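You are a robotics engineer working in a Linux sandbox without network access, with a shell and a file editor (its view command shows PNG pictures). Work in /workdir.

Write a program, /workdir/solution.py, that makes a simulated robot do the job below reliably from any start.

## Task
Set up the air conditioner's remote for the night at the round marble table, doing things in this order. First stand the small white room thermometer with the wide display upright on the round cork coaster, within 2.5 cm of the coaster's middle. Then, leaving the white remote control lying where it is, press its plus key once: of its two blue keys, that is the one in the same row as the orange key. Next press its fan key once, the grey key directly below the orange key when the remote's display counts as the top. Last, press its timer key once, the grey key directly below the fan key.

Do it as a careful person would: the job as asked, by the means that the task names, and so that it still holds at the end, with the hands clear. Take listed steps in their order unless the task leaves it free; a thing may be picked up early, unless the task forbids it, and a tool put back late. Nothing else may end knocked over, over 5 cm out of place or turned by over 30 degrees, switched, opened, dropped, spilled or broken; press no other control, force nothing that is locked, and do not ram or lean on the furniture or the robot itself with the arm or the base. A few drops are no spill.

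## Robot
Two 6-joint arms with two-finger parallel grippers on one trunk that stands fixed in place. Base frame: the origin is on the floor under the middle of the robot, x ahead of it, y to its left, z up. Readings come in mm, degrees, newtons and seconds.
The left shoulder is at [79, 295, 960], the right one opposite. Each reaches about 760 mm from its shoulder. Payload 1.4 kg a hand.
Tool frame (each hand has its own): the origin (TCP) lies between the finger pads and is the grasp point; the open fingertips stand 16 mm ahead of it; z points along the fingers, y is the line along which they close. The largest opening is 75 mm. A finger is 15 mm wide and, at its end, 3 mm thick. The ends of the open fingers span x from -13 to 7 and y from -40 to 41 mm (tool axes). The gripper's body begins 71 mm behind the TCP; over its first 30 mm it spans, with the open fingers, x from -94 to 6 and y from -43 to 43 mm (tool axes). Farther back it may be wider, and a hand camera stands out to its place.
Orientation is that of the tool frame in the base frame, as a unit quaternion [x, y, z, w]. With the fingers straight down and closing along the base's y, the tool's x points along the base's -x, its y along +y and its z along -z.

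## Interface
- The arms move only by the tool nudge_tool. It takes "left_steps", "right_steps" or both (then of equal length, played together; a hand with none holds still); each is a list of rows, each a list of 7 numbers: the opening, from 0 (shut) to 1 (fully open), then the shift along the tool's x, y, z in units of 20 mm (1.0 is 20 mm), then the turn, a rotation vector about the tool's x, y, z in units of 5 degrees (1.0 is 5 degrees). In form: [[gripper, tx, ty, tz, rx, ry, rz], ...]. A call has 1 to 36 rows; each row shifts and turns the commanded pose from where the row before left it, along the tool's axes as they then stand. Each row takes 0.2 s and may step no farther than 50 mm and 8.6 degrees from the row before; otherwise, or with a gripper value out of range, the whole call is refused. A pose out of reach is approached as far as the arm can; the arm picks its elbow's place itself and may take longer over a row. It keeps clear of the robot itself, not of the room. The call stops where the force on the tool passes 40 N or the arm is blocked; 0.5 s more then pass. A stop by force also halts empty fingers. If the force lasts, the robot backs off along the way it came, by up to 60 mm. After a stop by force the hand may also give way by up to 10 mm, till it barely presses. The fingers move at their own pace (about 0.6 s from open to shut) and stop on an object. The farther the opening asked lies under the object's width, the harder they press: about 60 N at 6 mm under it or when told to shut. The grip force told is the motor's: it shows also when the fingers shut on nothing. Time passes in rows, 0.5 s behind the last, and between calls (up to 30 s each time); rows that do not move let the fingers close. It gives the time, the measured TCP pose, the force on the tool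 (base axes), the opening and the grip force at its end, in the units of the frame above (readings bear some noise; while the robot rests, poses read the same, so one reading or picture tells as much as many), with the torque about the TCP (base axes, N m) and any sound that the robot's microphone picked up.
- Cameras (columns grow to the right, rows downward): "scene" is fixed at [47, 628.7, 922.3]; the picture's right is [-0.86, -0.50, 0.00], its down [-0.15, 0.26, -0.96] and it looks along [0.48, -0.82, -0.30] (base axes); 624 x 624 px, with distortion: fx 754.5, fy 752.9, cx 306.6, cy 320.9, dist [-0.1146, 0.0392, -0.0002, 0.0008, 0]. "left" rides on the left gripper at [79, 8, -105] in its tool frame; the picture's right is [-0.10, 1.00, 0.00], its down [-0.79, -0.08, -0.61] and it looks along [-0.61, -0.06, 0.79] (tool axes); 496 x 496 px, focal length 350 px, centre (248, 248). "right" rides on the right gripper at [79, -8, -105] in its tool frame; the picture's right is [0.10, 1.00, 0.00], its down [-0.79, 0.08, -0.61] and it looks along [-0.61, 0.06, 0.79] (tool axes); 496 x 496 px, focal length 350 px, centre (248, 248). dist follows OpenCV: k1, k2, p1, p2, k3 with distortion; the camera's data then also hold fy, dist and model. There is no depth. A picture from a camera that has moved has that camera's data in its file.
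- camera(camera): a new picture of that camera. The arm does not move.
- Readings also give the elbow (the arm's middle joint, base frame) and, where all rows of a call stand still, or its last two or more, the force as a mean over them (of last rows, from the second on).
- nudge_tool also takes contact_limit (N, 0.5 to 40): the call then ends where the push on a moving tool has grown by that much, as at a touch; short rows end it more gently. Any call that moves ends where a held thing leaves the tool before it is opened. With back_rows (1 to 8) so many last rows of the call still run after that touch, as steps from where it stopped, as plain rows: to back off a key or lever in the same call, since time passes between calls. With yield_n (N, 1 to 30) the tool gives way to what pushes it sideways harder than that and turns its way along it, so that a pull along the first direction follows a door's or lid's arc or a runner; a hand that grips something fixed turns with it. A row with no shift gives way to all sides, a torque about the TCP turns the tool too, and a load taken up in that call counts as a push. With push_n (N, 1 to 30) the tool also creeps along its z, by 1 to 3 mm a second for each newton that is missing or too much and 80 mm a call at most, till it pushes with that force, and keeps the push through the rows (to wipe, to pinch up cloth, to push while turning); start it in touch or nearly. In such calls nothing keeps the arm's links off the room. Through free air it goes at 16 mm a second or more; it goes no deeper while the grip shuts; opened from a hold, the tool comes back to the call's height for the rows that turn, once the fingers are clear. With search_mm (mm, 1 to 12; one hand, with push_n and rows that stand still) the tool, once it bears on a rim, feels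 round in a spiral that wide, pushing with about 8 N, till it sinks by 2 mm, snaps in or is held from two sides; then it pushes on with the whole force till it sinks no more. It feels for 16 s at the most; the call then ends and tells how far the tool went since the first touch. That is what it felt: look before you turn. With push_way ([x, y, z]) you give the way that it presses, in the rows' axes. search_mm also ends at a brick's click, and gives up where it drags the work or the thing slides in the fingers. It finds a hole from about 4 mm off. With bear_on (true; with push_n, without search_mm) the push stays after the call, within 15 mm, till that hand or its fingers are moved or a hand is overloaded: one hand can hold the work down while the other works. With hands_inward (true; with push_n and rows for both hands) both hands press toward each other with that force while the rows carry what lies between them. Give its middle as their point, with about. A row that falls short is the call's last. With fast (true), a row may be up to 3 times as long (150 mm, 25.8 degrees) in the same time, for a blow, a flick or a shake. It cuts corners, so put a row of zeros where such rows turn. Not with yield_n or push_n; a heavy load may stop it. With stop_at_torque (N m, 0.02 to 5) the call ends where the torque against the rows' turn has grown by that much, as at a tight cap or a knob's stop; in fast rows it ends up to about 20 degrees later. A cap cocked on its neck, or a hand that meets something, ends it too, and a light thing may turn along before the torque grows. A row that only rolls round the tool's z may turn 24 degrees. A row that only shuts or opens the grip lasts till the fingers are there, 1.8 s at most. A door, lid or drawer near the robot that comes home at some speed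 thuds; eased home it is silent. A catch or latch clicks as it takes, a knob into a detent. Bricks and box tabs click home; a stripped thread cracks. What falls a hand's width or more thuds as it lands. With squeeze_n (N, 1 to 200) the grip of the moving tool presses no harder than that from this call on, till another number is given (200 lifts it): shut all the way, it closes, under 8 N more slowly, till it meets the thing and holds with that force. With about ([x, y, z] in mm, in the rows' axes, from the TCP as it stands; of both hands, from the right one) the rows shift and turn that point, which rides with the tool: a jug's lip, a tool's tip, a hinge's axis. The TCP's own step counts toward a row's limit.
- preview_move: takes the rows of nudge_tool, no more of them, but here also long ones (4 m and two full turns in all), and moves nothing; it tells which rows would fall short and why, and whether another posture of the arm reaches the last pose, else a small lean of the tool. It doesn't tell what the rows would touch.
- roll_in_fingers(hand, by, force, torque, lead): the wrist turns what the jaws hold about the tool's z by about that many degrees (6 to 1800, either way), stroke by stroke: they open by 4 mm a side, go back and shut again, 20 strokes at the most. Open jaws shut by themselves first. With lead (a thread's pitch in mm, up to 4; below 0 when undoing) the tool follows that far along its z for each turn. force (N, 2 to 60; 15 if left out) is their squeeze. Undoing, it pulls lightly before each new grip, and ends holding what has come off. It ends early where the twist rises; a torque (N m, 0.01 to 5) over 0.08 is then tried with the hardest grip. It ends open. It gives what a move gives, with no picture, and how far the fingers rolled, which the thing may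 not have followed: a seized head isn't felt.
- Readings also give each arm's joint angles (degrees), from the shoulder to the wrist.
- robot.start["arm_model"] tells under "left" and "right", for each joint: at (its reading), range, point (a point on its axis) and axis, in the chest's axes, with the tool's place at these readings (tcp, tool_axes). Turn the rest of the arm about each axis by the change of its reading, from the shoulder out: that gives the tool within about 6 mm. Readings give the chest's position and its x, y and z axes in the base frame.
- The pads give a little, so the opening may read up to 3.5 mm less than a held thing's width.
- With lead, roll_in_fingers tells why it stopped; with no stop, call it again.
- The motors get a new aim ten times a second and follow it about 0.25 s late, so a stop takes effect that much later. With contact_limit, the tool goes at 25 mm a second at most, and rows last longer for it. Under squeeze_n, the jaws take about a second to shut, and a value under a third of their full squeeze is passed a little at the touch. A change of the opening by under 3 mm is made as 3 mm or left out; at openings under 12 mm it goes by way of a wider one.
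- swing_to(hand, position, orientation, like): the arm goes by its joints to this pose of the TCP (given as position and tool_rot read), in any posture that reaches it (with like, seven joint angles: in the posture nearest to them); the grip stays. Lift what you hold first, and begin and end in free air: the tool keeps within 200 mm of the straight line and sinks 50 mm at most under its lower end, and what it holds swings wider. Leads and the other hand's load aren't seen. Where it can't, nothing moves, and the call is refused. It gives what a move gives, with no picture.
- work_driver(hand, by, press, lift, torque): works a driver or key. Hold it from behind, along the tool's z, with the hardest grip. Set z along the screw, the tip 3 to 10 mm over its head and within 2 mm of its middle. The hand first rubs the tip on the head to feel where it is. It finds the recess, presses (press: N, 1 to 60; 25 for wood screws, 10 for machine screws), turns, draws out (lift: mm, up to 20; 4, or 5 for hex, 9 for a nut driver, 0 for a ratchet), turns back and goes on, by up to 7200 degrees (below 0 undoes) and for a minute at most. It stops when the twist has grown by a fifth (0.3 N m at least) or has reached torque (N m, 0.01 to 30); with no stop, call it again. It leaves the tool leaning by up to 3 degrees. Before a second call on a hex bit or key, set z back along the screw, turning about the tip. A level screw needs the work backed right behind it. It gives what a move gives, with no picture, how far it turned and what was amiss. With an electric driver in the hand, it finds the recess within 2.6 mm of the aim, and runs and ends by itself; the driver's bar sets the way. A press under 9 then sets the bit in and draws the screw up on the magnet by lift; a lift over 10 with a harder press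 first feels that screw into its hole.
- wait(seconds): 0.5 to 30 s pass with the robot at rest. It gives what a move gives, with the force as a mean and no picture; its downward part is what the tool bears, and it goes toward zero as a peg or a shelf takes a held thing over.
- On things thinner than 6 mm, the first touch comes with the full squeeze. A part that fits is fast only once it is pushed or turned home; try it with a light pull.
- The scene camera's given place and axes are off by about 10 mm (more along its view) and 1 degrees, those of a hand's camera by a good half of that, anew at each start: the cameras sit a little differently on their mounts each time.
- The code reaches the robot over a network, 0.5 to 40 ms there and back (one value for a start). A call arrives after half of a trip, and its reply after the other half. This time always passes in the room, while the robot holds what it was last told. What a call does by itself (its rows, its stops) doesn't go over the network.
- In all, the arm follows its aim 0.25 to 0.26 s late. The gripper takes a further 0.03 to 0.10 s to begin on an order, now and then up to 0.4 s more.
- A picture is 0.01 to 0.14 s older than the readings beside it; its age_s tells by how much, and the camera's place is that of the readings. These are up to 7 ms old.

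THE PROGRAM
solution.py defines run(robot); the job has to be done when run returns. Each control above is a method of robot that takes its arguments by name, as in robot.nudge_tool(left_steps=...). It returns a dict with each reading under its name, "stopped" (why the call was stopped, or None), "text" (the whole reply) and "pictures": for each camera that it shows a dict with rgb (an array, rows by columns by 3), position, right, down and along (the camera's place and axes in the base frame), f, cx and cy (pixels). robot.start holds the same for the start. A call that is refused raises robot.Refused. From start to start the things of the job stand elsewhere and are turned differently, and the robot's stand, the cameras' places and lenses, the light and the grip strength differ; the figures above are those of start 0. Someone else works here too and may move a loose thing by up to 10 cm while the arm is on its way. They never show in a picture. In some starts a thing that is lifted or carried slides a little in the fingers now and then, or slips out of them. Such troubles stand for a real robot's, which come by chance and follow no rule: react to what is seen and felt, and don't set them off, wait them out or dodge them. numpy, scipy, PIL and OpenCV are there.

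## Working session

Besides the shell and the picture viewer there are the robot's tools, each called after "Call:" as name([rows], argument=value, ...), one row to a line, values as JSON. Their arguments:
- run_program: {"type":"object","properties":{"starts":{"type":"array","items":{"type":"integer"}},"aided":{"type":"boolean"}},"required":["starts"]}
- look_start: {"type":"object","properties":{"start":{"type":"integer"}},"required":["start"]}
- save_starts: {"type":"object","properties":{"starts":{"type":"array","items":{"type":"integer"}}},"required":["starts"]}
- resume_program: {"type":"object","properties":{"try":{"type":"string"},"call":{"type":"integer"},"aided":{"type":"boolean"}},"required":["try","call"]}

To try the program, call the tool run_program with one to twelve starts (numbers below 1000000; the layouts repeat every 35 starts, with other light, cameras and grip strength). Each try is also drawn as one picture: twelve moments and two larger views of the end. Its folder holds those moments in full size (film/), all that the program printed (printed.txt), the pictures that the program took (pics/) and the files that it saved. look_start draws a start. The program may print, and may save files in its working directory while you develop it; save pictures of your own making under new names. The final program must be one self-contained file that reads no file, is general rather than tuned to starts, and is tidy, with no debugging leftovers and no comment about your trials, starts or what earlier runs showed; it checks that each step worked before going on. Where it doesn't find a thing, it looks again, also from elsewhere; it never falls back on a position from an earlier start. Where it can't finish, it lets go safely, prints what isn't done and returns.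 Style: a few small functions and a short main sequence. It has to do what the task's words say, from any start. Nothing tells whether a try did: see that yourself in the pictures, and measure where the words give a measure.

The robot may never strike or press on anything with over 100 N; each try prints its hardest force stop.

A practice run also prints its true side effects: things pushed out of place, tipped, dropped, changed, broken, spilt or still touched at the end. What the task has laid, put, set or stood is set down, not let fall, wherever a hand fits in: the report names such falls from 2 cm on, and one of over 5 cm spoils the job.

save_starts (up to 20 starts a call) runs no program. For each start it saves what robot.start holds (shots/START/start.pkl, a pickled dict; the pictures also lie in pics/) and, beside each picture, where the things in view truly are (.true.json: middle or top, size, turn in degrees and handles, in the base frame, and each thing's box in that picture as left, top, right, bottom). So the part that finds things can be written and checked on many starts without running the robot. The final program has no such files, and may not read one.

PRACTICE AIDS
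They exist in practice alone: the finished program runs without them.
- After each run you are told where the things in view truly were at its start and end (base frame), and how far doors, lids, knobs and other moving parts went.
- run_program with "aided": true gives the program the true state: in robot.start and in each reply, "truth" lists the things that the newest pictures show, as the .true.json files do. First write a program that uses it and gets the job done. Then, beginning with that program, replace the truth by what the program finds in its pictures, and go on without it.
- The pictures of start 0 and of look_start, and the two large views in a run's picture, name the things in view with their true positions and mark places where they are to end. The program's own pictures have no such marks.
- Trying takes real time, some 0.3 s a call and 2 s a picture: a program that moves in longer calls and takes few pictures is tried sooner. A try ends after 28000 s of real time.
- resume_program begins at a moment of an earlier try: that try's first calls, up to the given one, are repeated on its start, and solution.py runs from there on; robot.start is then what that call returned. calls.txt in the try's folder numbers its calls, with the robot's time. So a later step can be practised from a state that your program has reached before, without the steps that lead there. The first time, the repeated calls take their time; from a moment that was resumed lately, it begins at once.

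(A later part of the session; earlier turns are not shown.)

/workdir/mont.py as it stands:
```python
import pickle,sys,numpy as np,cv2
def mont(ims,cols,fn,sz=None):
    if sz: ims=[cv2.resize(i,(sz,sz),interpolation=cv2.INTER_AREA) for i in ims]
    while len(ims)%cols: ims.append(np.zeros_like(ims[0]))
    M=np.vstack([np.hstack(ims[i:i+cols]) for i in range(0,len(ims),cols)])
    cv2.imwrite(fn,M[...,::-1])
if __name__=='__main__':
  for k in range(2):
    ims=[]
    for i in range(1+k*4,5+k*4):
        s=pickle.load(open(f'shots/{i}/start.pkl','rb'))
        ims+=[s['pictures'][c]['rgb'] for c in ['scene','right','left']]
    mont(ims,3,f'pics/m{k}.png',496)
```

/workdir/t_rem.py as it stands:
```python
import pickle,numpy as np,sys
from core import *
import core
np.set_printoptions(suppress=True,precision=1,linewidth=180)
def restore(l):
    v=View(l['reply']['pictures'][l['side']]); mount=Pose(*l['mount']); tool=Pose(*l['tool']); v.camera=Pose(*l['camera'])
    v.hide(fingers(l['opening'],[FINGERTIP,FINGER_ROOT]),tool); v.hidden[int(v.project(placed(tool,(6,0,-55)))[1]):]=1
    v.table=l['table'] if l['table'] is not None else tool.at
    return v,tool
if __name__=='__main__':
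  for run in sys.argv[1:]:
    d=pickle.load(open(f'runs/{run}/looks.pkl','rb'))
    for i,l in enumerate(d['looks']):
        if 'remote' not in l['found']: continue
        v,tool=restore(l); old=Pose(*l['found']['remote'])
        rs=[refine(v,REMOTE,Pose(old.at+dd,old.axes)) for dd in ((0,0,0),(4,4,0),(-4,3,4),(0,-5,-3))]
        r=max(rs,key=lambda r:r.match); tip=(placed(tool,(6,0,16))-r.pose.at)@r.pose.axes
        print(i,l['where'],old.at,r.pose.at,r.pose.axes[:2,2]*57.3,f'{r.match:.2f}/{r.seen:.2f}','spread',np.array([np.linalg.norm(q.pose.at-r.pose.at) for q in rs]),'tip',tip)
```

```bash
cd /workdir; cat steps.py; cat tail.py; cat build.sh
```

```text
def aim(direction, lean):
    """Tool axes with the fingers down, leaning by so many degrees toward a compass direction."""
    return turn(UP, direction) @ turn((0, 1, 0), 180 - lean)


def lift(hand):
    """Raise the hand clear of everything on the table, slanting forward if the robot's body is in the way."""
    for slant in (0, 0.5, 1.5):
        gap = TABLE_Z + 150 - hand.pose.at[2]
        if gap > 15:
            with suppress(Trouble):
                hand.move(hand.pose.at + gap * np.array([slant, 0, 1]), step=20)


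def perch(hand, radius, direction, lean):
    """Go to a place high over the table, so far from the shoulder, or as near to it as the arm gets."""
    lift(hand)
    with suppress(Trouble):
        hand.move(hand.shoulder + radius * flat(direction) + 290 * UP, aim(direction, lean))


def park(hand):
    perch(hand, 330, 0, 0)


LOOKOUTS = [(370, 5, 0), (330, 5, -15), (450, 5, 5), (370, 25, -5), (370, -18, -5), (440, 25, 10), (440, -18, 10)]


def survey(hand, models):
    """Look over the table from one place after another until all these things are found, the remote first."""
    outward = np.sign(hand.shoulder[1])
    found = {model.name: None for model in models}
    for radius, swing, lean in 2 * LOOKOUTS:
        middle = -30 * outward if hand.table is None else heading(hand.table - hand.shoulder)
        perch(hand, radius, middle + swing * outward, lean)
        view = hand.look()
        for model in models:
            if view.table is not None and (model is REMOTE or found["remote"]):
                found[model.name] = locate(view, model) or found[model.name]
            if found[model.name]:
                view.hide(REMOTE_BODY if model is REMOTE else model.parts, found[model.name])
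        if all(found.values()):
            return list(found.values())
    raise Trouble("can't find the " + " or the ".join(name for name in found if not found[name]))


def track(view, model, expected, leeway):
    """Find a thing again near where it was last seen."""
    pose = locate(view, model, expected)
    if pose is None or apart(pose.at, expected.at) > leeway:
        raise Trouble(f"the {model.name} is no longer where it was")
    return pose


# ---------------------------------------------------------------- the thermometer

GRIP_POINT = (-5.8, 0, 64)


def grip_pose(hand, thermometer, lean, distance):
    """The tool's pose at some distance from taking the thermometer by its faces, coming along its edge."""
    edge = thermometer.axes[:, 1]
    direction = heading(edge * np.sign(edge @ (thermometer.at - hand.shoulder)))
    return Pose(placed(thermometer, GRIP_POINT) - distance * aim(direction, lean + 8)[:, 2], aim(direction, lean))


def choose_lean(hand, thermometer):
    """The most that the hand can lean at the thermometer: the more it leans, the farther it can carry it."""
    for lean in (50, 40, 30, 20, 10):
        far, near = (grip_pose(hand, thermometer, lean, distance) for distance in (128, -10))
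        if hand.can_play(hand.rows_for(far.at - hand.pose.at, far.axes) + [np.r_[within(far, near).at / 20, 0, 0, 0]]):
            return lean
    raise Trouble("the thermometer is out of reach")


def grasp(hand, thermometer):
    """Close in on the thermometer, looking at every stop, and take it."""
    lean = choose_lean(hand, thermometer)
    for distance, step, tolerance, leeway in ((128, 30, None, 40), (77, 15, None, 20), (32, 15, 3, 20), (4, 15, 2.5, 10)):
        hand.move(*grip_pose(hand, thermometer, lean, distance), step, tolerance)
        thermometer = track(hand.look(), THERMOMETER, thermometer, leeway)
    hand.set_grip(0.5)
    hand.set_grip(0)
    if not 14 < hand.opening < 26:
        raise Trouble("the fingers missed the thermometer")
    hand.load = within(hand.pose, thermometer)


def watch_load(hand):
    """Look how the thermometer now sits in the fingers; gives the view, with the thermometer masked out."""
    if hand.opening < 12:
        raise Trouble("the thermometer slipped out")
    view = hand.look()
    expected = joined(hand.pose, hand.load)
    result = fit(view, THERMOMETER.parts, expected, expected, (8, 8, 8, 5, 5, 5), 24)
    if result.match > 0.3:
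        hand.load = within(hand.pose, result.pose)
    view.hide(THERMOMETER.parts, joined(hand.pose, hand.load))
    return view


def carry_to(hand, foot, direction=None, tolerance=None):
    """Bring the held thermometer's foot to a place, upright, with the hand pointing in that direction."""
    swing = 0 if direction is None else direction - heading(hand.pose.axes[:, 2])
    goal = Pose(foot, turn(UP, swing) @ upright(joined(hand.pose, hand.load)).axes)
    hand.move(*joined(goal, within(hand.load, ORIGIN)), step=14, tolerance=tolerance)
    return watch_load(hand)


def foot_of(hand):
    return placed(hand.pose, hand.load.at)


def clear_of(remote, point):
    """The nearest place at which the carried thermometer keeps clear of the remote."""
    along = np.clip((point - remote.at) @ remote.axes[:, 0], -55, 55)
    away = (point - placed(remote, (along, 0, 0))) * (1, 1, 0)
    return point + away * max(0, 100 / np.linalg.norm(away) - 1)


def carry(hand, coaster, remote):
    """Carry the thermometer low over the table, find the coaster again, and hold it just over the middle."""
    start = foot_of(hand) + 20 * UP
    carry_to(hand, start, tolerance=4)
    first, last = heading(hand.pose.axes[:, 2]), heading(coaster.at - hand.shoulder)
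    end = np.r_[coaster.at[:2], TABLE_Z + 23] - 75 * flat(last)
    for share in (0, 0.35, 0.7, 1):
        view = carry_to(hand, clear_of(remote, start + share * (end - start)), first + share * (last - first))
    for back, height, tolerance, leeway in ((25, 23, None, 130), (4, 19, 2.5, 20), (4, 12, 2.5, 20)):
        coaster = track(view, COASTER, coaster, leeway)
        direction = heading(coaster.at - hand.shoulder)
        view = carry_to(hand, coaster.at - back * flat(direction) + height * UP, direction, tolerance)
    return track(view, COASTER, coaster, 20)


def set_down(hand):
    """Go down in small steps till the hand lags behind them, as the thermometer bears on something."""
    top = hand.reading.at[2]
    for step in range(1, 20):
        hand.move(hand.pose.at - 3 * UP)
        if 3 * step - (top - hand.reading.at[2]) > 6 and foot_of(hand)[2] < TABLE_Z + 18:
            return


def let_go(hand):
    """Put down whatever the hand holds, open it, and draw it back."""
    if hand.load and hand.opening > 12:
        set_down(hand)
    hand.load = None
    if hand.grip < 1:
        hand.set_grip(0.45)
        hand.set_grip(1)
    if hand.pose.at[2] < TABLE_Z + 110:
        hand.move(hand.pose.at - 65 * flat(heading(hand.pose.axes[:, 2])) + 60 * UP, step=15)


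def stands_on(view, thermometer, coaster):
    thermometer = track(view, THERMOMETER, thermometer, 30)
    view.hide(THERMOMETER.parts, thermometer)
    return apart(thermometer.at, track(view, COASTER, coaster, 30).at) < 16


def stand_thermometer(hand):
    for _ in range(7):
        remote, thermometer, coaster = survey(hand, [REMOTE, THERMOMETER, COASTER])
        if apart(thermometer.at, coaster.at) < 12:
            return
        try:
            grasp(hand, thermometer)
            coaster = carry(hand, coaster, remote)
            thermometer = joined(hand.pose, hand.load)
            let_go(hand)
            if stands_on(hand.look(), thermometer, coaster):
                return
        except Trouble as trouble:
            print(f"Starting over: {trouble}.")
            let_go(hand)
    raise Trouble("the thermometer did not stay on the coaster")


# ---------------------------------------------------------------- the keys

# All three joints bear toward the key. One that gave way under it would make the fingertip hop and press twice.
PUSH = SHOULDER + 0.25 * WRIST + 0.2 * ELBOW


def push_rows(hand, drop, step):
    return hand.joint_rows(PUSH * drop / -hand.tip_way(PUSH)[2], int(abs(drop) / step) + 1)


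def sight(hand, remote, key):
    """The fingertip's height over a key, and the level shift that brings the key into the path of a push."""
    way, offset = hand.tip_way(PUSH), placed(hand.pose, TIP) - placed(remote, KEYS[key])
    return offset[2], offset[2] * way / way[2] - offset


def hover(hand, remote, key):
    """Bring the fingertip down toward a key, correcting by what the camera sees at each stop."""
    target = placed(remote, KEYS[key])
    direction = heading(target - hand.shoulder)
    axes = aim(direction, np.clip((apart(target, hand.shoulder) - 425) / 4, 28, 42))
    hand.move(target + 55 * UP + 55 * flat(direction) - axes @ TIP, axes)
    hand.play(hand.joint_rows(3 * ELBOW, 3))
    for goal in (28, 18, 10, 10, 10, 10, 10):
        remote = track(hand.look(), REMOTE, remote, 40 if goal > 20 else 15)
        height, shift = sight(hand, remote, key)
        if height < 4:
            break
        if height < 15 and np.linalg.norm(shift) < 2.5:
            return remote, height
        hand.play(hand.tip_rows(shift, 6) + push_rows(hand, max(0, height - goal), 5))
    raise Trouble(f"the fingertip did not settle over the {key} key")


def press(hand, remote, key):
    """Press a key till it has clicked once; gives the remote's latest pose."""
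    clicks, depth = hand.clicks, 12
    for _ in range(8):
        try:
            remote, height = hover(hand, remote or survey(hand, [REMOTE])[0], key)
            if hand.clicks == clicks:
                hand.play(push_rows(hand, height + depth, 2.5) + [REST] + push_rows(hand, -28 - depth, 11))
                depth += 1
        except Trouble as trouble:
            print(f"Starting over: {trouble}.")
            remote = None
        if hand.clicks > clicks:
            return remote
    raise Trouble(f"the {key} key did not click")


def run(robot):
    left, right = Hand(robot, "left"), Hand(robot, "right")
    left.look(), right.look()
    park(right)
    stand_thermometer(left)
    park(left)
    remote, = survey(right, [REMOTE])
    right.set_grip(0)
    for key in ("plus", "fan", "timer"):
        remote = press(right, remote, key)
    survey(right, [REMOTE])
    park(right)


# ======== dev harness
import pickle as _pk, traceback as _tb
_run, _fit, _locate = run, fit, locate
_LOG, _LOOKS, _TXT = [], [], []
import builtins as _b
def _p(*a): _TXT.append(' '.join(map(str, a)))
def print(*a): _p('>>>', *a); _b.print(*a)
np.set_printoptions(suppress=True, precision=1, linewidth=200)
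_look = Hand.look
def _l(self):
    before = dict(side=self.side, mount=tuple(self.mount), finger_fit=(tuple(self.finger_fit.pose), *self.finger_fit[1:]), error=tuple(self.error), table=self.table, opening=self.opening)
    v = _look(self)
    import sys
    _LOOKS.append(dict(before, reply=_LOG[-1], where=sys._getframe(1).f_code.co_name, camera=tuple(v.camera), tool=tuple(self.pose), found={}))
    _p(f'  look{len(_LOOKS)-1} {self.side} {_LOOKS[-1]["where"]} tcp {self.pose.at} err {Rotation.from_matrix(self.error.axes).as_rotvec(degrees=True)[:2]} dz {self.error.at[2]:.1f} tab {_F.get("table","")} fing {self.finger_fit.pose.at} {self.finger_fit.match:.2f}')
    return v
Hand.look = _l
_F = {}; _R = []
def fit(view, parts, *a, **k):
    r = _fit(view, parts, *a, **k)
    import sys
    if parts is TABLE.parts: _F['table'] = f'{r.match:.2f}/{r.seen:.2f}'
    if sys._getframe(1).f_code.co_name == 'watch_load':
        _LOOKS[-1]['found']['thermometer'] = tuple(r.pose)
        _p(f'     held {r.match:.2f}/{r.seen:.2f} at {r.pose.at} up {r.pose.axes[:2,2]*57.3} moved {r.pose.at-a[1].at}')
    _R.append(r); return r
def locate(view, model, *a, **k):
    _R.clear(); p = _locate(view, model, *a, **k)
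    if p is None: _p(f'     {model.name} NONE', [f'{r.match:.2f}/{r.seen:.2f}' for r in sorted(_R, key=lambda r: -r.match)[:3]])
    else:
        r = [r for r in _R if r.pose is p]; _LOOKS[-1]['found'][model.name] = tuple(p)
        _p(f'     {model.name}', f'{r[0].match:.2f}/{r[0].seen:.2f}' if r else '', f'at {p.at} yaw {heading(p.axes[:,0]):.1f} up {p.axes[:2,2]*57.3}')
    return p
class _Robot:
    def __init__(s, r): s.r = r; s.start = r.start; s.Refused = r.Refused
    def __getattr__(s, n):
        def call(**k):
            o = getattr(s.r, n)(**k); _LOG.append(o)
            if n == 'nudge_tool':
                side = 'left' if 'left_steps' in k else 'right'; rows = np.array(k[side + '_steps'])
                Rm = Rotation.from_quat(o[side + '_tool_rot']).as_matrix()
                _p(f'    mv {side[0]} n{len(rows)} ~{Rm @ rows[:,1:4].sum(0)*20} -> {np.array(o[side+"_position"])} F {o[side+"_force"]} w {o[side+"_width"]} el {o[side+"_joint angles"][3]:.0f} t {o["time"]}', o['stopped'] or '', 'HEARD ' + str(o['heard']) if 'heard' in o else '', {q: o[q] for q in o if not q.startswith(('left', 'right', 'chest')) and q not in ('head pan, tilt', 'time', 'text', 'stopped', 'pictures', 'truth', 'heard')} or '', ' | '.join(x for x in o['text'].split('\n') if x and not x.startswith(('left_', 'right_', 'chest', 'time', 'heard', 'head', 'truth', 'left joints', 'right joints')))[:400])
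            return o
        return call
def run(robot):
    try: _run(_Robot(robot))
    except Exception: print(_tb.format_exc())
    print('heard', ' '.join(str(o['heard'].count('click') or o['heard']) for o in _LOG if o.get('heard')), 'looks', len(_LOOKS))
    open('log.txt', 'w').write('\n'.join(_TXT))
    _pk.dump(dict(start=robot.start, looks=_LOOKS), open('looks.pkl', 'wb'))



_sight = sight
def sight(hand, remote, key):
    h, sh = _sight(hand, remote, key)
    _p('SIGHT', key, round(h, 1), sh @ turn(UP, heading(hand.pose.at - hand.shoulder)), 'lean', round(np.degrees(np.arccos(-hand.pose.axes[2, 2]))))
    return h, sh
_choose = choose_lean
def choose_lean(*a):
    l = _choose(*a); _p('LEAN', l); return l
_press = press
EXTRA = 0
def press(hand, remote, key):
    remote = _press(hand, remote, key)
    if key == 'timer' and EXTRA:
        n = len(_LOOKS)
        for k in ('plus', 'fan', 'timer') * EXTRA: remote = _press(hand, remote, k); del _LOOKS[n:]
    return remote
cat vis.py hand.py steps.py > core.py; cat core.py tail.py > solution.py; python3 -c "import solution"
```

```bash
cd /workdir; cut -c1-220 runs/019_start9/log.txt | head -120; cat vw.py; ls runs/019_start9
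```

```text
  look0 left run tcp [389.8 265.9 845.6] err [0.7 4.3] dz 4.1 tab 0.96/0.22 fing [  5.   -7.6 -12.8] 0.53
  look1 right run tcp [ 371.5 -132.7  758.5] err [-0.8 -1.8] dz -0.7 tab 0.79/0.22 fing [-4.  -1.4 -0.3] 0.41
    mv r n8 ~[  20.  -167.3   81.3] -> [ 388.2 -298.3  835.8] F [0.2, 1.1, -1.9] w 75.2 el 99 t 2.6    
    mv l n7 ~[ -70.2 -149.4   -7. ] -> [370.   97.6 835.3] F [0.9, 0.2, 0.0] w 75.2 el 94 t 4.5    
  look2 left survey tcp [370.   97.5 830.8] err [2.6 2.9] dz -4.5 tab 0.91/0.33 fing [  5.   -7.6 -12.8] 0.53
     remote 1.00/0.87 at [386.5 -23.9 550.1] yaw 1.3 up [-0.2 -0.2]
     thermometer NONE ['0.50/0.52', '0.50/0.52', '0.44/0.52']
     coaster 1.00/1.00 at [479.  121.1 542.1] yaw -8.0 up [ 1.7 -0. ]
    mv l n3 ~[-32.   19.8  16.9] -> [336.2 119.8 845.6] F [2.3, -1.8, 0.6] w 75.2 el 87 t 8.2    
  look3 left survey tcp [335.9 119.8 845.2] err [3.3 1.9] dz -0.3 tab 0.98/0.65 fing [  5.   -7.6 -12.8] 0.53
     remote 1.00/0.84 at [386.5 -21.  550.1] yaw 1.7 up [-0.1 -0.2]
     thermometer 0.81/0.72 at [304.2 105.1 552.6] yaw -2.2 up [ 0.2 -0.5]
     coaster 1.00/0.77 at [477.7 125.1 543.5] yaw -2.4 up [ 1.1 -0.5]
LEAN 50
    mv l n12 ~[  34.7  -11.5 -172. ] -> [301.2 216.2 688.1] F [-1.4, -0.7, 3.2] w 75.2 el 138 t 13.4    
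  look4 left grasp tcp [300.4 216.8 687.6] err [3.3 1.9] dz -0.3 tab 0.43/0.12 fing [  5.   -7.6 -12.8] 0.53
     thermometer 0.83/0.70 at [308.7 119.  545. ] yaw -2.5 up [-2.7 -3.5]
    mv l n5 ~[  2.3 -36.6 -37.9] -> [305.9 179.4 648.8] F [-0.3, -0.5, 2.4] w 75.2 el 137 t 15.7    
  look5 left grasp tcp [305.2 180.1 648.1] err [3.3 1.9] dz -0.3 tab 0.37/0.05 fing [  5.   -7.6 -12.8] 0.53
     thermometer 0.75/0.74 at [308.4 111.4 548.8] yaw -2.5 up [-3.2 -2.8]
    mv l n5 ~[ -5.  -44.8 -18. ] -> [301.8 131.6 631.3] F [1.2, 0.8, 1.5] w 75.2 el 138 t 18.6    
    mv l n2 ~[-1.7  4.  -1.7] -> [299.3 134.  628.7] F [0.5, -0.1, 1.8] w 75.2 el 138 t 19.5    
  look6 left grasp tcp [298.5 134.5 628.1] err [3.3 1.9] dz -0.3 tab 0.35/0.03 fing [  5.   -7.6 -12.8] 0.53
     thermometer 0.75/0.75 at [308.5 107.  554. ] yaw -2.3 up [-3.4 -2.2]
    mv l n3 ~[  0.4 -26.3  -8.6] -> [298.8 110.3 620.8] F [-0.3, 0.7, 2.8] w 75.2 el 137 t 22.1    
  look7 left grasp tcp [298.1 111.1 620.5] err [3.3 1.9] dz -0.3 tab 0.42/0.03 fing [  5.   -7.6 -12.8] 0.53
     thermometer 0.60/0.74 at [306.9 103.4 556. ] yaw -3.3 up [-3.5 -1.8]
    mv l n3 ~[0. 0. 0.] -> [299.5 109.4 620.8] F [0.5, 0.4, 1.3] w 38.0 el 137 t 24.9    
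    mv l n3 ~[0. 0. 0.] -> [300.7 109.1 621.5] F [0.6, 0.1, 1.0] w 19.2 el 137 t 26.2    
    mv l n3 ~[ 5.4  2.  19.7] -> [296.  115.9 633.2] F [-1.7, -0.7, -2.7] w 19.2 el 137 t 27.4    
    mv l n2 ~[ 8.7 -4.7  8.4] -> [304.4 112.5 642.1] F [-1.5, -0.6, -5.5] w 19.2 el 136 t 28.3    
  look8 left watch_load tcp [303.9 113.  641.4] err [3.3 1.9] dz -0.3 tab 0.32/0.03 fing [  5.   -7.6 -12.8] 0.53
     held 0.75/0.54 at [305.  105.7 577.6] up [ 3.9 -1.5] moved [ 0.4 -1.5  1.7]
    mv l n2 ~[-2.2 -0.8 -2.2] -> [312.1 108.6 646. ] F [0.7, 0.2, -1.8] w 19.2 el 138 t 29.4    
  look9 left watch_load tcp [311.4 109.2 645.5] err [3.3 1.9] dz -0.3 tab 0.25/0.07 fing [  5.   -7.6 -12.8] 0.53
     held 0.75/0.54 at [318.5  99.6 582.5] up [-1.5  0.6] moved [ 0.1 -0.2  0. ]
    mv l n6 ~[18.  22.3 -8.5] -> [330.6 124.7 637.2] F [1.6, -0.3, 1.3] w 19.2 el 142 t 31.4    
  look10 left watch_load tcp [329.8 124.9 636.8] err [3.3 1.9] dz -0.3 tab 0.07/0.04 fing [  5.   -7.6 -12.8] 0.53
     held 0.69/0.54 at [336.7 117.9 573.5] up [1.2 0.6] moved [-0.1  0.2 -0. ]
    mv l n8 ~[31.8 25.4  0.1] -> [367.6 142.6 637.7] F [1.2, 0.5, 1.4] w 19.2 el 144 t 33.7    
  look11 left watch_load tcp [366.9 142.8 637.3] err [3.3 1.9] dz -0.3 tab 0.04/0.05 fing [  5.   -7.6 -12.8] 0.53
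     held 0.70/0.54 at [376.7 141.4 573.8] up [ 0.5 -0.5] moved [-0.   0.1 -0.1]
    mv l n6 ~[28.4 15.8 -1.2] -> [397.  151.9 636.2] F [-0.5, 0.7, -0.6] w 19.2 el 140 t 35.6    
  look12 left watch_load tcp [396.1 152.1 635.9] err [3.3 1.9] dz -0.3 tab 0.10/0.03 fing [  5.   -7.6 -12.8] 0.53
     held 0.71/0.54 at [406.5 153.7 572.5] up [-0.   0.1] moved [-0.  -0.1 -0. ]
     coaster 0.98/0.43 at [524.5 121.4 554.3] yaw 0.6 up [-3.3 -0.5]
    mv l n8 ~[ 95.2 -21.8   5. ] -> [489.8 126.2 639.8] F [-2.1, 0.5, 0.6] w 19.2 el 120 t 38.0    
  look13 left watch_load tcp [488.5 126.6 639.6] err [3.3 1.9] dz -0.3 tab 0.04/0.02 fing [  5.   -7.6 -12.8] 0.53
     held 0.71/0.54 at [499.4 128.5 576.2] up [ 0.  -0.3] moved [ 0.4 -0.1  0. ]
     coaster 1.00/0.29 at [485.5 134.4 563.3] yaw -0.5 up [-2.6 -2.7]
>>> Starting over: the coaster is no longer where it was.
    mv l n2 ~[ 0. -0. -3.] -> [490.6 126.1 639.7] F [-2.2, -0.3, 1.7] w 19.2 el 120 t 39.3    
    mv l n2 ~[ 0.  0. -3.] -> [490.6 126.  636.3] F [-1.7, 0.6, 2.3] w 19.2 el 120 t 40.2    
    mv l n2 ~[ 0. -0. -3.] -> [491.8 125.9 636.1] F [-2.0, 0.6, 2.7] w 19.2 el 120 t 41.1    
    mv l n2 ~[ 0. -0. -3.] -> [493.8 125.3 635.8] F [-2.5, -0.2, 3.6] w 19.2 el 119 t 42.1    
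    mv l n2 ~[ 0. -0. -3.] -> [497.2 125.2 635.9] F [-1.2, -0.6, 4.2] w 19.2 el 118 t 43.0    
    mv l n2 ~[ 0. -0. -3.] -> [500.8 123.8 636.3] F [-1.6, 0.1, 4.7] w 19.2 el 118 t 43.9    
    mv l n2 ~[ 0. -0. -3.] -> [502.5 123.4 636.2] F [-2.9, 0.7, 7.8] w 19.2 el 118 t 44.8    
    mv l n2 ~[ 0. -0. -3.] -> [505.  122.3 636.6] F [-2.9, 0.4, 7.4] w 19.2 el 117 t 45.7    
    mv l n2 ~[ 0. -0. -3.] -> [509.2 121.2 636.7] F [-1.6, -0.3, 6.8] w 19.2 el 116 t 46.7    
    mv l n2 ~[ 0. -0. -3.] -> [511.7 120.  636.7] F [-2.4, -0.5, 10.6] w 19.2 el 116 t 47.6    
    mv l n2 ~[ 0. -0. -3.] -> [514.  119.1 637.1] F [-2.6, 1.1, 9.1] w 19.2 el 115 t 48.5    
    mv l n2 ~[ 0. -0. -3.] -> [514.9 118.8 637.4] F [-2.2, 0.2, 9.1] w 19.2 el 115 t 49.4    
    mv l n2 ~[ 0. -0. -3.] -> [518.7 117.5 637.8] F [-1.4, 0.0, 8.8] w 19.2 el 114 t 50.4    
    mv l n2 ~[ 0. -0. -3.] -> [519.8 117.4 637.8] F [-2.9, 1.0, 10.5] w 19.2 el 114 t 51.3    
    mv l n2 ~[ 0. -0. -3.] -> [520.9 117.1 637.9] F [-1.1, 0.4, 9.6] w 19.2 el 114 t 52.2    
    mv l n2 ~[ 0. -0. -3.] -> [523.5 115.4 637.7] F [-2.9, 0.5, 12.9] w 19.2 el 113 t 53.1    
    mv l n2 ~[ 0. -0. -3.] -> [525.7 115.6 638. ] F [-2.7, -0.6, 11.1] w 19.2 el 113 t 54.0    
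    mv l n2 ~[ 0.1 -0.  -3. ] -> [528.6 114.6 638.2] F [-2.4, 0.1, 11.8] w 19.2 el 112 t 55.0    
    mv l n2 ~[ 0. -0. -3.] -> [530.  113.8 637.9] F [-2.5, 1.1, 12.4] w 19.2 el 112 t 55.9    
    mv l n3 ~[0. 0. 0.] -> [498.1 126.  594.9] F [-0.2, 0.6, 2.5] w 33.2 el 112 t 57.2    
    mv l n3 ~[0. 0. 0.] -> [496.1 125.8 593.7] F [-0.2, 0.8, 2.0] w 75.2 el 112 t 58.7    
    mv l n7 ~[-58.5  21.9  62.6] -> [426.8 152.2 643.3] F [0.2, -1.2, -5.1] w 75.2 el 136 t 60.7    
    mv l n4 ~[-1.   0.4 57. ] -> [429.8 151.6 702. ] F [0.9, -0.5, -4.4] w 75.2 el 143 t 62.0    
    mv l n8 ~[ -4.9 -82.  133.2] -> [371.1  98.5 844.1] F [-6.0, 3.3, 0.1] w 75.2 el 92 t 64.1    
  look14 left survey tcp [370.7  98.6 841. ] err [3.  2.5] dz -3.1 tab 0.91/0.37 fing [  5.   -7.6 -12.8] 0.53
     remote 1.00/0.83 at [387.8 -21.6 550.4] yaw 1.2 up [-0.2 -0.3]
     thermometer NONE ['0.48/0.51', '0.48/0.51', '0.42/0.49']
     coaster 0.83/1.00 at [489.4 120.9 544.6] yaw 2.4 up [ 1.3 -0.3]
    mv l n3 ~[-32.8  22.3   6.5] -> [339.  119.9 844.9] F [-3.9, 2.3, 0.4] w 75.2 el 86 t 67.6    
  look15 left survey tcp [339.1 119.7 844.8] err [3.2 1.9] dz 0.1 tab 1.00/0.68 fing [  5.   -7.6 -12.8] 0.53
     remote 1.00/0.87 at [385.5 -22.1 550.1] yaw 1.4 up [-0.1 -0.3]
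     thermometer 0.68/0.35 at [594.1 -76.4 550.5] yaw -179.6 up [-0.6 -1.1]
     coaster 0.93/0.75 at [486.5 120.9 544.8] yaw -1.0 up [ 0.6 -0.7]
>>> Starting over: the thermometer is out of reach.
    mv l n3 ~[ 30.8 -22.3   1.4] -> [368.1  98.9 836.7] F [2.6, -2.4, -1.1] w 75.2 el 92 t 71.4    
  look16 left survey tcp [367.9  99.  833.4] err [3.2 2.5] dz -3.4 tab 0.92/0.36 fing [  5.   -7.6 -12.8] 0.53
     remote 1.00/0.81 at [388.1 -22.4 550.4] yaw 1.3 up [-0.3 -0.3]
     thermometer NONE ['0.49/0.52', '0.48/0.52', '0.45/0.49']
     coaster 0.83/1.00 at [489.7 120.3 544.5] yaw 0.0 up [ 1.2 -0.2]
    mv l n3 ~[-29.7  21.   11.7] -> [336.5 119.2 847.6] F [-4.4, 3.5, 0.7] w 75.2 el 88 t 74.8    
  look17 left survey tcp [336.4 119.  847.3] err [3.2 2. ] dz -0.4 tab 0.95/0.79 fing [  5.   -7.6 -12.8] 0.53
     remote 1.00/0.86 at [385.9 -22.  550.1] yaw 1.5 up [-0.1 -0.3]
     thermometer NONE ['0.66/0.40', '0.65/0.40', '0.52/0.25']
     coaster 0.96/0.77 at [486.8 121.2 544.8] yaw 1.1 up [ 0.5 -0.6]
    mv l n5 ~[ 99.5 -64.2  15.1] -> [435.1  57.3 837.8] F [3.2, -2.5, 0.4] w 75.2 el 71 t 78.5    
  look18 left survey tcp [434.8  57.3 832.9] err [3.2 2.7] dz -4.9 tab 0.90/0.25 fing [  5.   -7.6 -12.8] 0.53
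     remote 1.00/1.00 at [393.2 -19.2 550.9] yaw 1.3 up [-0.5 -0.5]
     thermometer 0.73/0.64 at [554.3 104.4 554.4] yaw 67.6 up [2.1 1.5]
     coaster 1.00/0.63 at [493.3 123.9 545.9] yaw 4.7 up [ 0.3 -0.2]
LEAN 50
    mv l n7 ~[  71.2   60.2 -139.7] -> [459.6 142.4 691.7] F [1.2, -1.1, 1.4] w 75.2 el 134 t 82.3    
  look19 left grasp tcp [459.  142.7 686.7] err [3.2 2.7] dz -4.9 tab 0.65/0.03 fing [  5.   -7.6 -12.8] 0.53
     thermometer 0.72/0.75 at [549.3 116.4 563.5] yaw 67.8 up [ 5.  -5.5]
    mv l n4 ~[ 33.1 -13.8 -19.1] -> [490.2 127.6 671.3] F [-2.3, 1.3, 4.0] w 75.2 el 124 t 84.8    
  look20 left grasp tcp [489.4 127.7 666.3] err [3.2 2.7] dz -4.9 tab 0.61/0.02 fing [  5.   -7.6 -12.8] 0.53
     thermometer 0.73/0.76 at [548.3 114.7 563.9] yaw 68.7 up [ 4.8 -5.2]
    mv l n5 ~[ 37.  -14.3 -22.2] -> [527.4 112.  652.1] F [-2.2, 0.8, 2.9] w 75.2 el 111 t 87.4    
    mv l n2 ~[-1.1  1.2 -3.2] -> [526.  113.4 647.7] F [-1.6, 1.3, 2.7] w 75.2 el 111 t 88.3    
  look21 left grasp tcp [524.7 113.7 642.7] err [3.2 2.7] dz -4.9 tab 0.48/0.02 fing [  5.   -7.6 -12.8] 0.53
     thermometer 0.66/0.75 at [548.4 115.1 563.7] yaw 68.4 up [ 4.9 -5.8]
    mv l n3 ~[ 24.   -9.2 -13.7] -> [550.4 104.2 635.5] F [-2.7, 1.1, 2.8] w 75.2 el 102 t 90.8    
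    mv l n2 ~[-1.9  0.3 -1.8] -> [549.1 103.8 633.8] F [-0.9, 0.6, 1.6] w 75.2 el 102 t 91.7    
  look22 left grasp tcp [548.1 103.9 628.2] err [3.2 2.7] dz -4.9 tab 0.41/0.02 fing [  5.   -7.6 -12.8] 0.53
     thermometer 0.63/0.72 at [547.7 114.6 563.9] yaw 68.9 up [ 5.  -5.4]
    mv l n3 ~[0. 0. 0.] -> [549.  103.6 633.6] F [-0.9, 0.5, 1.9] w 38.0 el 102 t 94.6    
    mv l n3 ~[0. 0. 0.] -> [549.6 103.8 634.1] F [0.6, 0.1, 1.5] w 19.2 el 102 t 95.9    
    mv l n3 ~[-6.5  7.2 20.1] -> [536.2 113.1 639.9] F [2.2, -0.7, -5.5] w 19.2 el 109 t 97.0    
    mv l n3 ~[ 7.9 -3.2 14.7] -> [539.1 112.  650. ] F [-0.5, -0.5, -3.0] w 19.2 el 109 t 98.2    
    mv l n2 ~[ 4.8 -2.   4.7] -> [542.2 110.  652.7] F [-0.8, 1.1, -3.5] w 19.2 el 109 t 99.1    
"""vw.py RUN cols size looks... : pictures with the fitted outlines"""
import sys,pickle,numpy as np,cv2
from core import *
from t_rem import restore
from mont import mont
d=pickle.load(open(f'runs/{sys.argv[1]}/looks.pkl','rb')); cols,sz=int(sys.argv[2]),int(sys.argv[3]); ims=[]
M={'thermometer':THERMOMETER,'coaster':COASTER,'remote':REMOTE}
for i in map(int,sys.argv[4:]):
    l=d['looks'][i]; v,tool=restore(l); im=cv2.resize(l['reply']['pictures'][l['side']]['rgb'],(sz,sz),interpolation=cv2.INTER_CUBIC); k=sz/496
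    for n,p in l['found'].items():
        pts,nm,gaps,_=edges(v,M[n].parts,Pose(*p),3)
        for q,g in zip((v.project(pts)+.5)*k,gaps): cv2.circle(im,(int(q[0]),int(q[1])),1,(0,255,0) if abs(g)<1.6 else (255,0,0),-1)
    cv2.putText(im,f'{i} {l["where"]}',(3,14),0,.5,(255,255,0),1); ims.append(im)
mont(ims,cols,'pics/m.png')
calls.txt
film
film.png
log.txt
looks.pkl
pics
printed.txt
solution.py
```

```bash
cd /workdir; python3 vw.py 019_start9 4 400 3 4 6 7 8 11 12 13; cat runs/019_start9/printed.txt | tail -20
```

```text
  File "solution.py", line 689, in run
    try: _run(_Robot(robot))
         ~~~~^^^^^^^^^^^^^^^
  File "solution.py", line 634, in run
    stand_thermometer(left)
    ~~~~~~~~~~~~~~~~~^^^^^^
  File "solution.py", line 575, in stand_thermometer
    let_go(hand)
    ~~~~~~^^^^^^
  File "solution.py", line 552, in let_go
    hand.move(hand.pose.at - 65 * flat(heading(hand.pose.axes[:, 2])) + 60 * UP, step=15)
    ~~~~~~~~~^^^^^^^^^^^^^^^^^^^^^^^^^^^^^^^^^^^^^^^^^^^^^^^^^^^^^^^^^^^^^^^^^^^^^^^^^^^^
  File "solution.py", line 360, in move
    self.play(self.rows_for(at - self.pose.at, axes, step) + [REST])
    ~~~~~~~~~^^^^^^^^^^^^^^^^^^^^^^^^^^^^^^^^^^^^^^^^^^^^^^^^^^^^^^^
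  File "solution.py", line 327, in play
    raise Trouble(f"the {self.side} arm can't get there")
<run_path>.Trouble: the left arm can't get there

heard  looks 29
```

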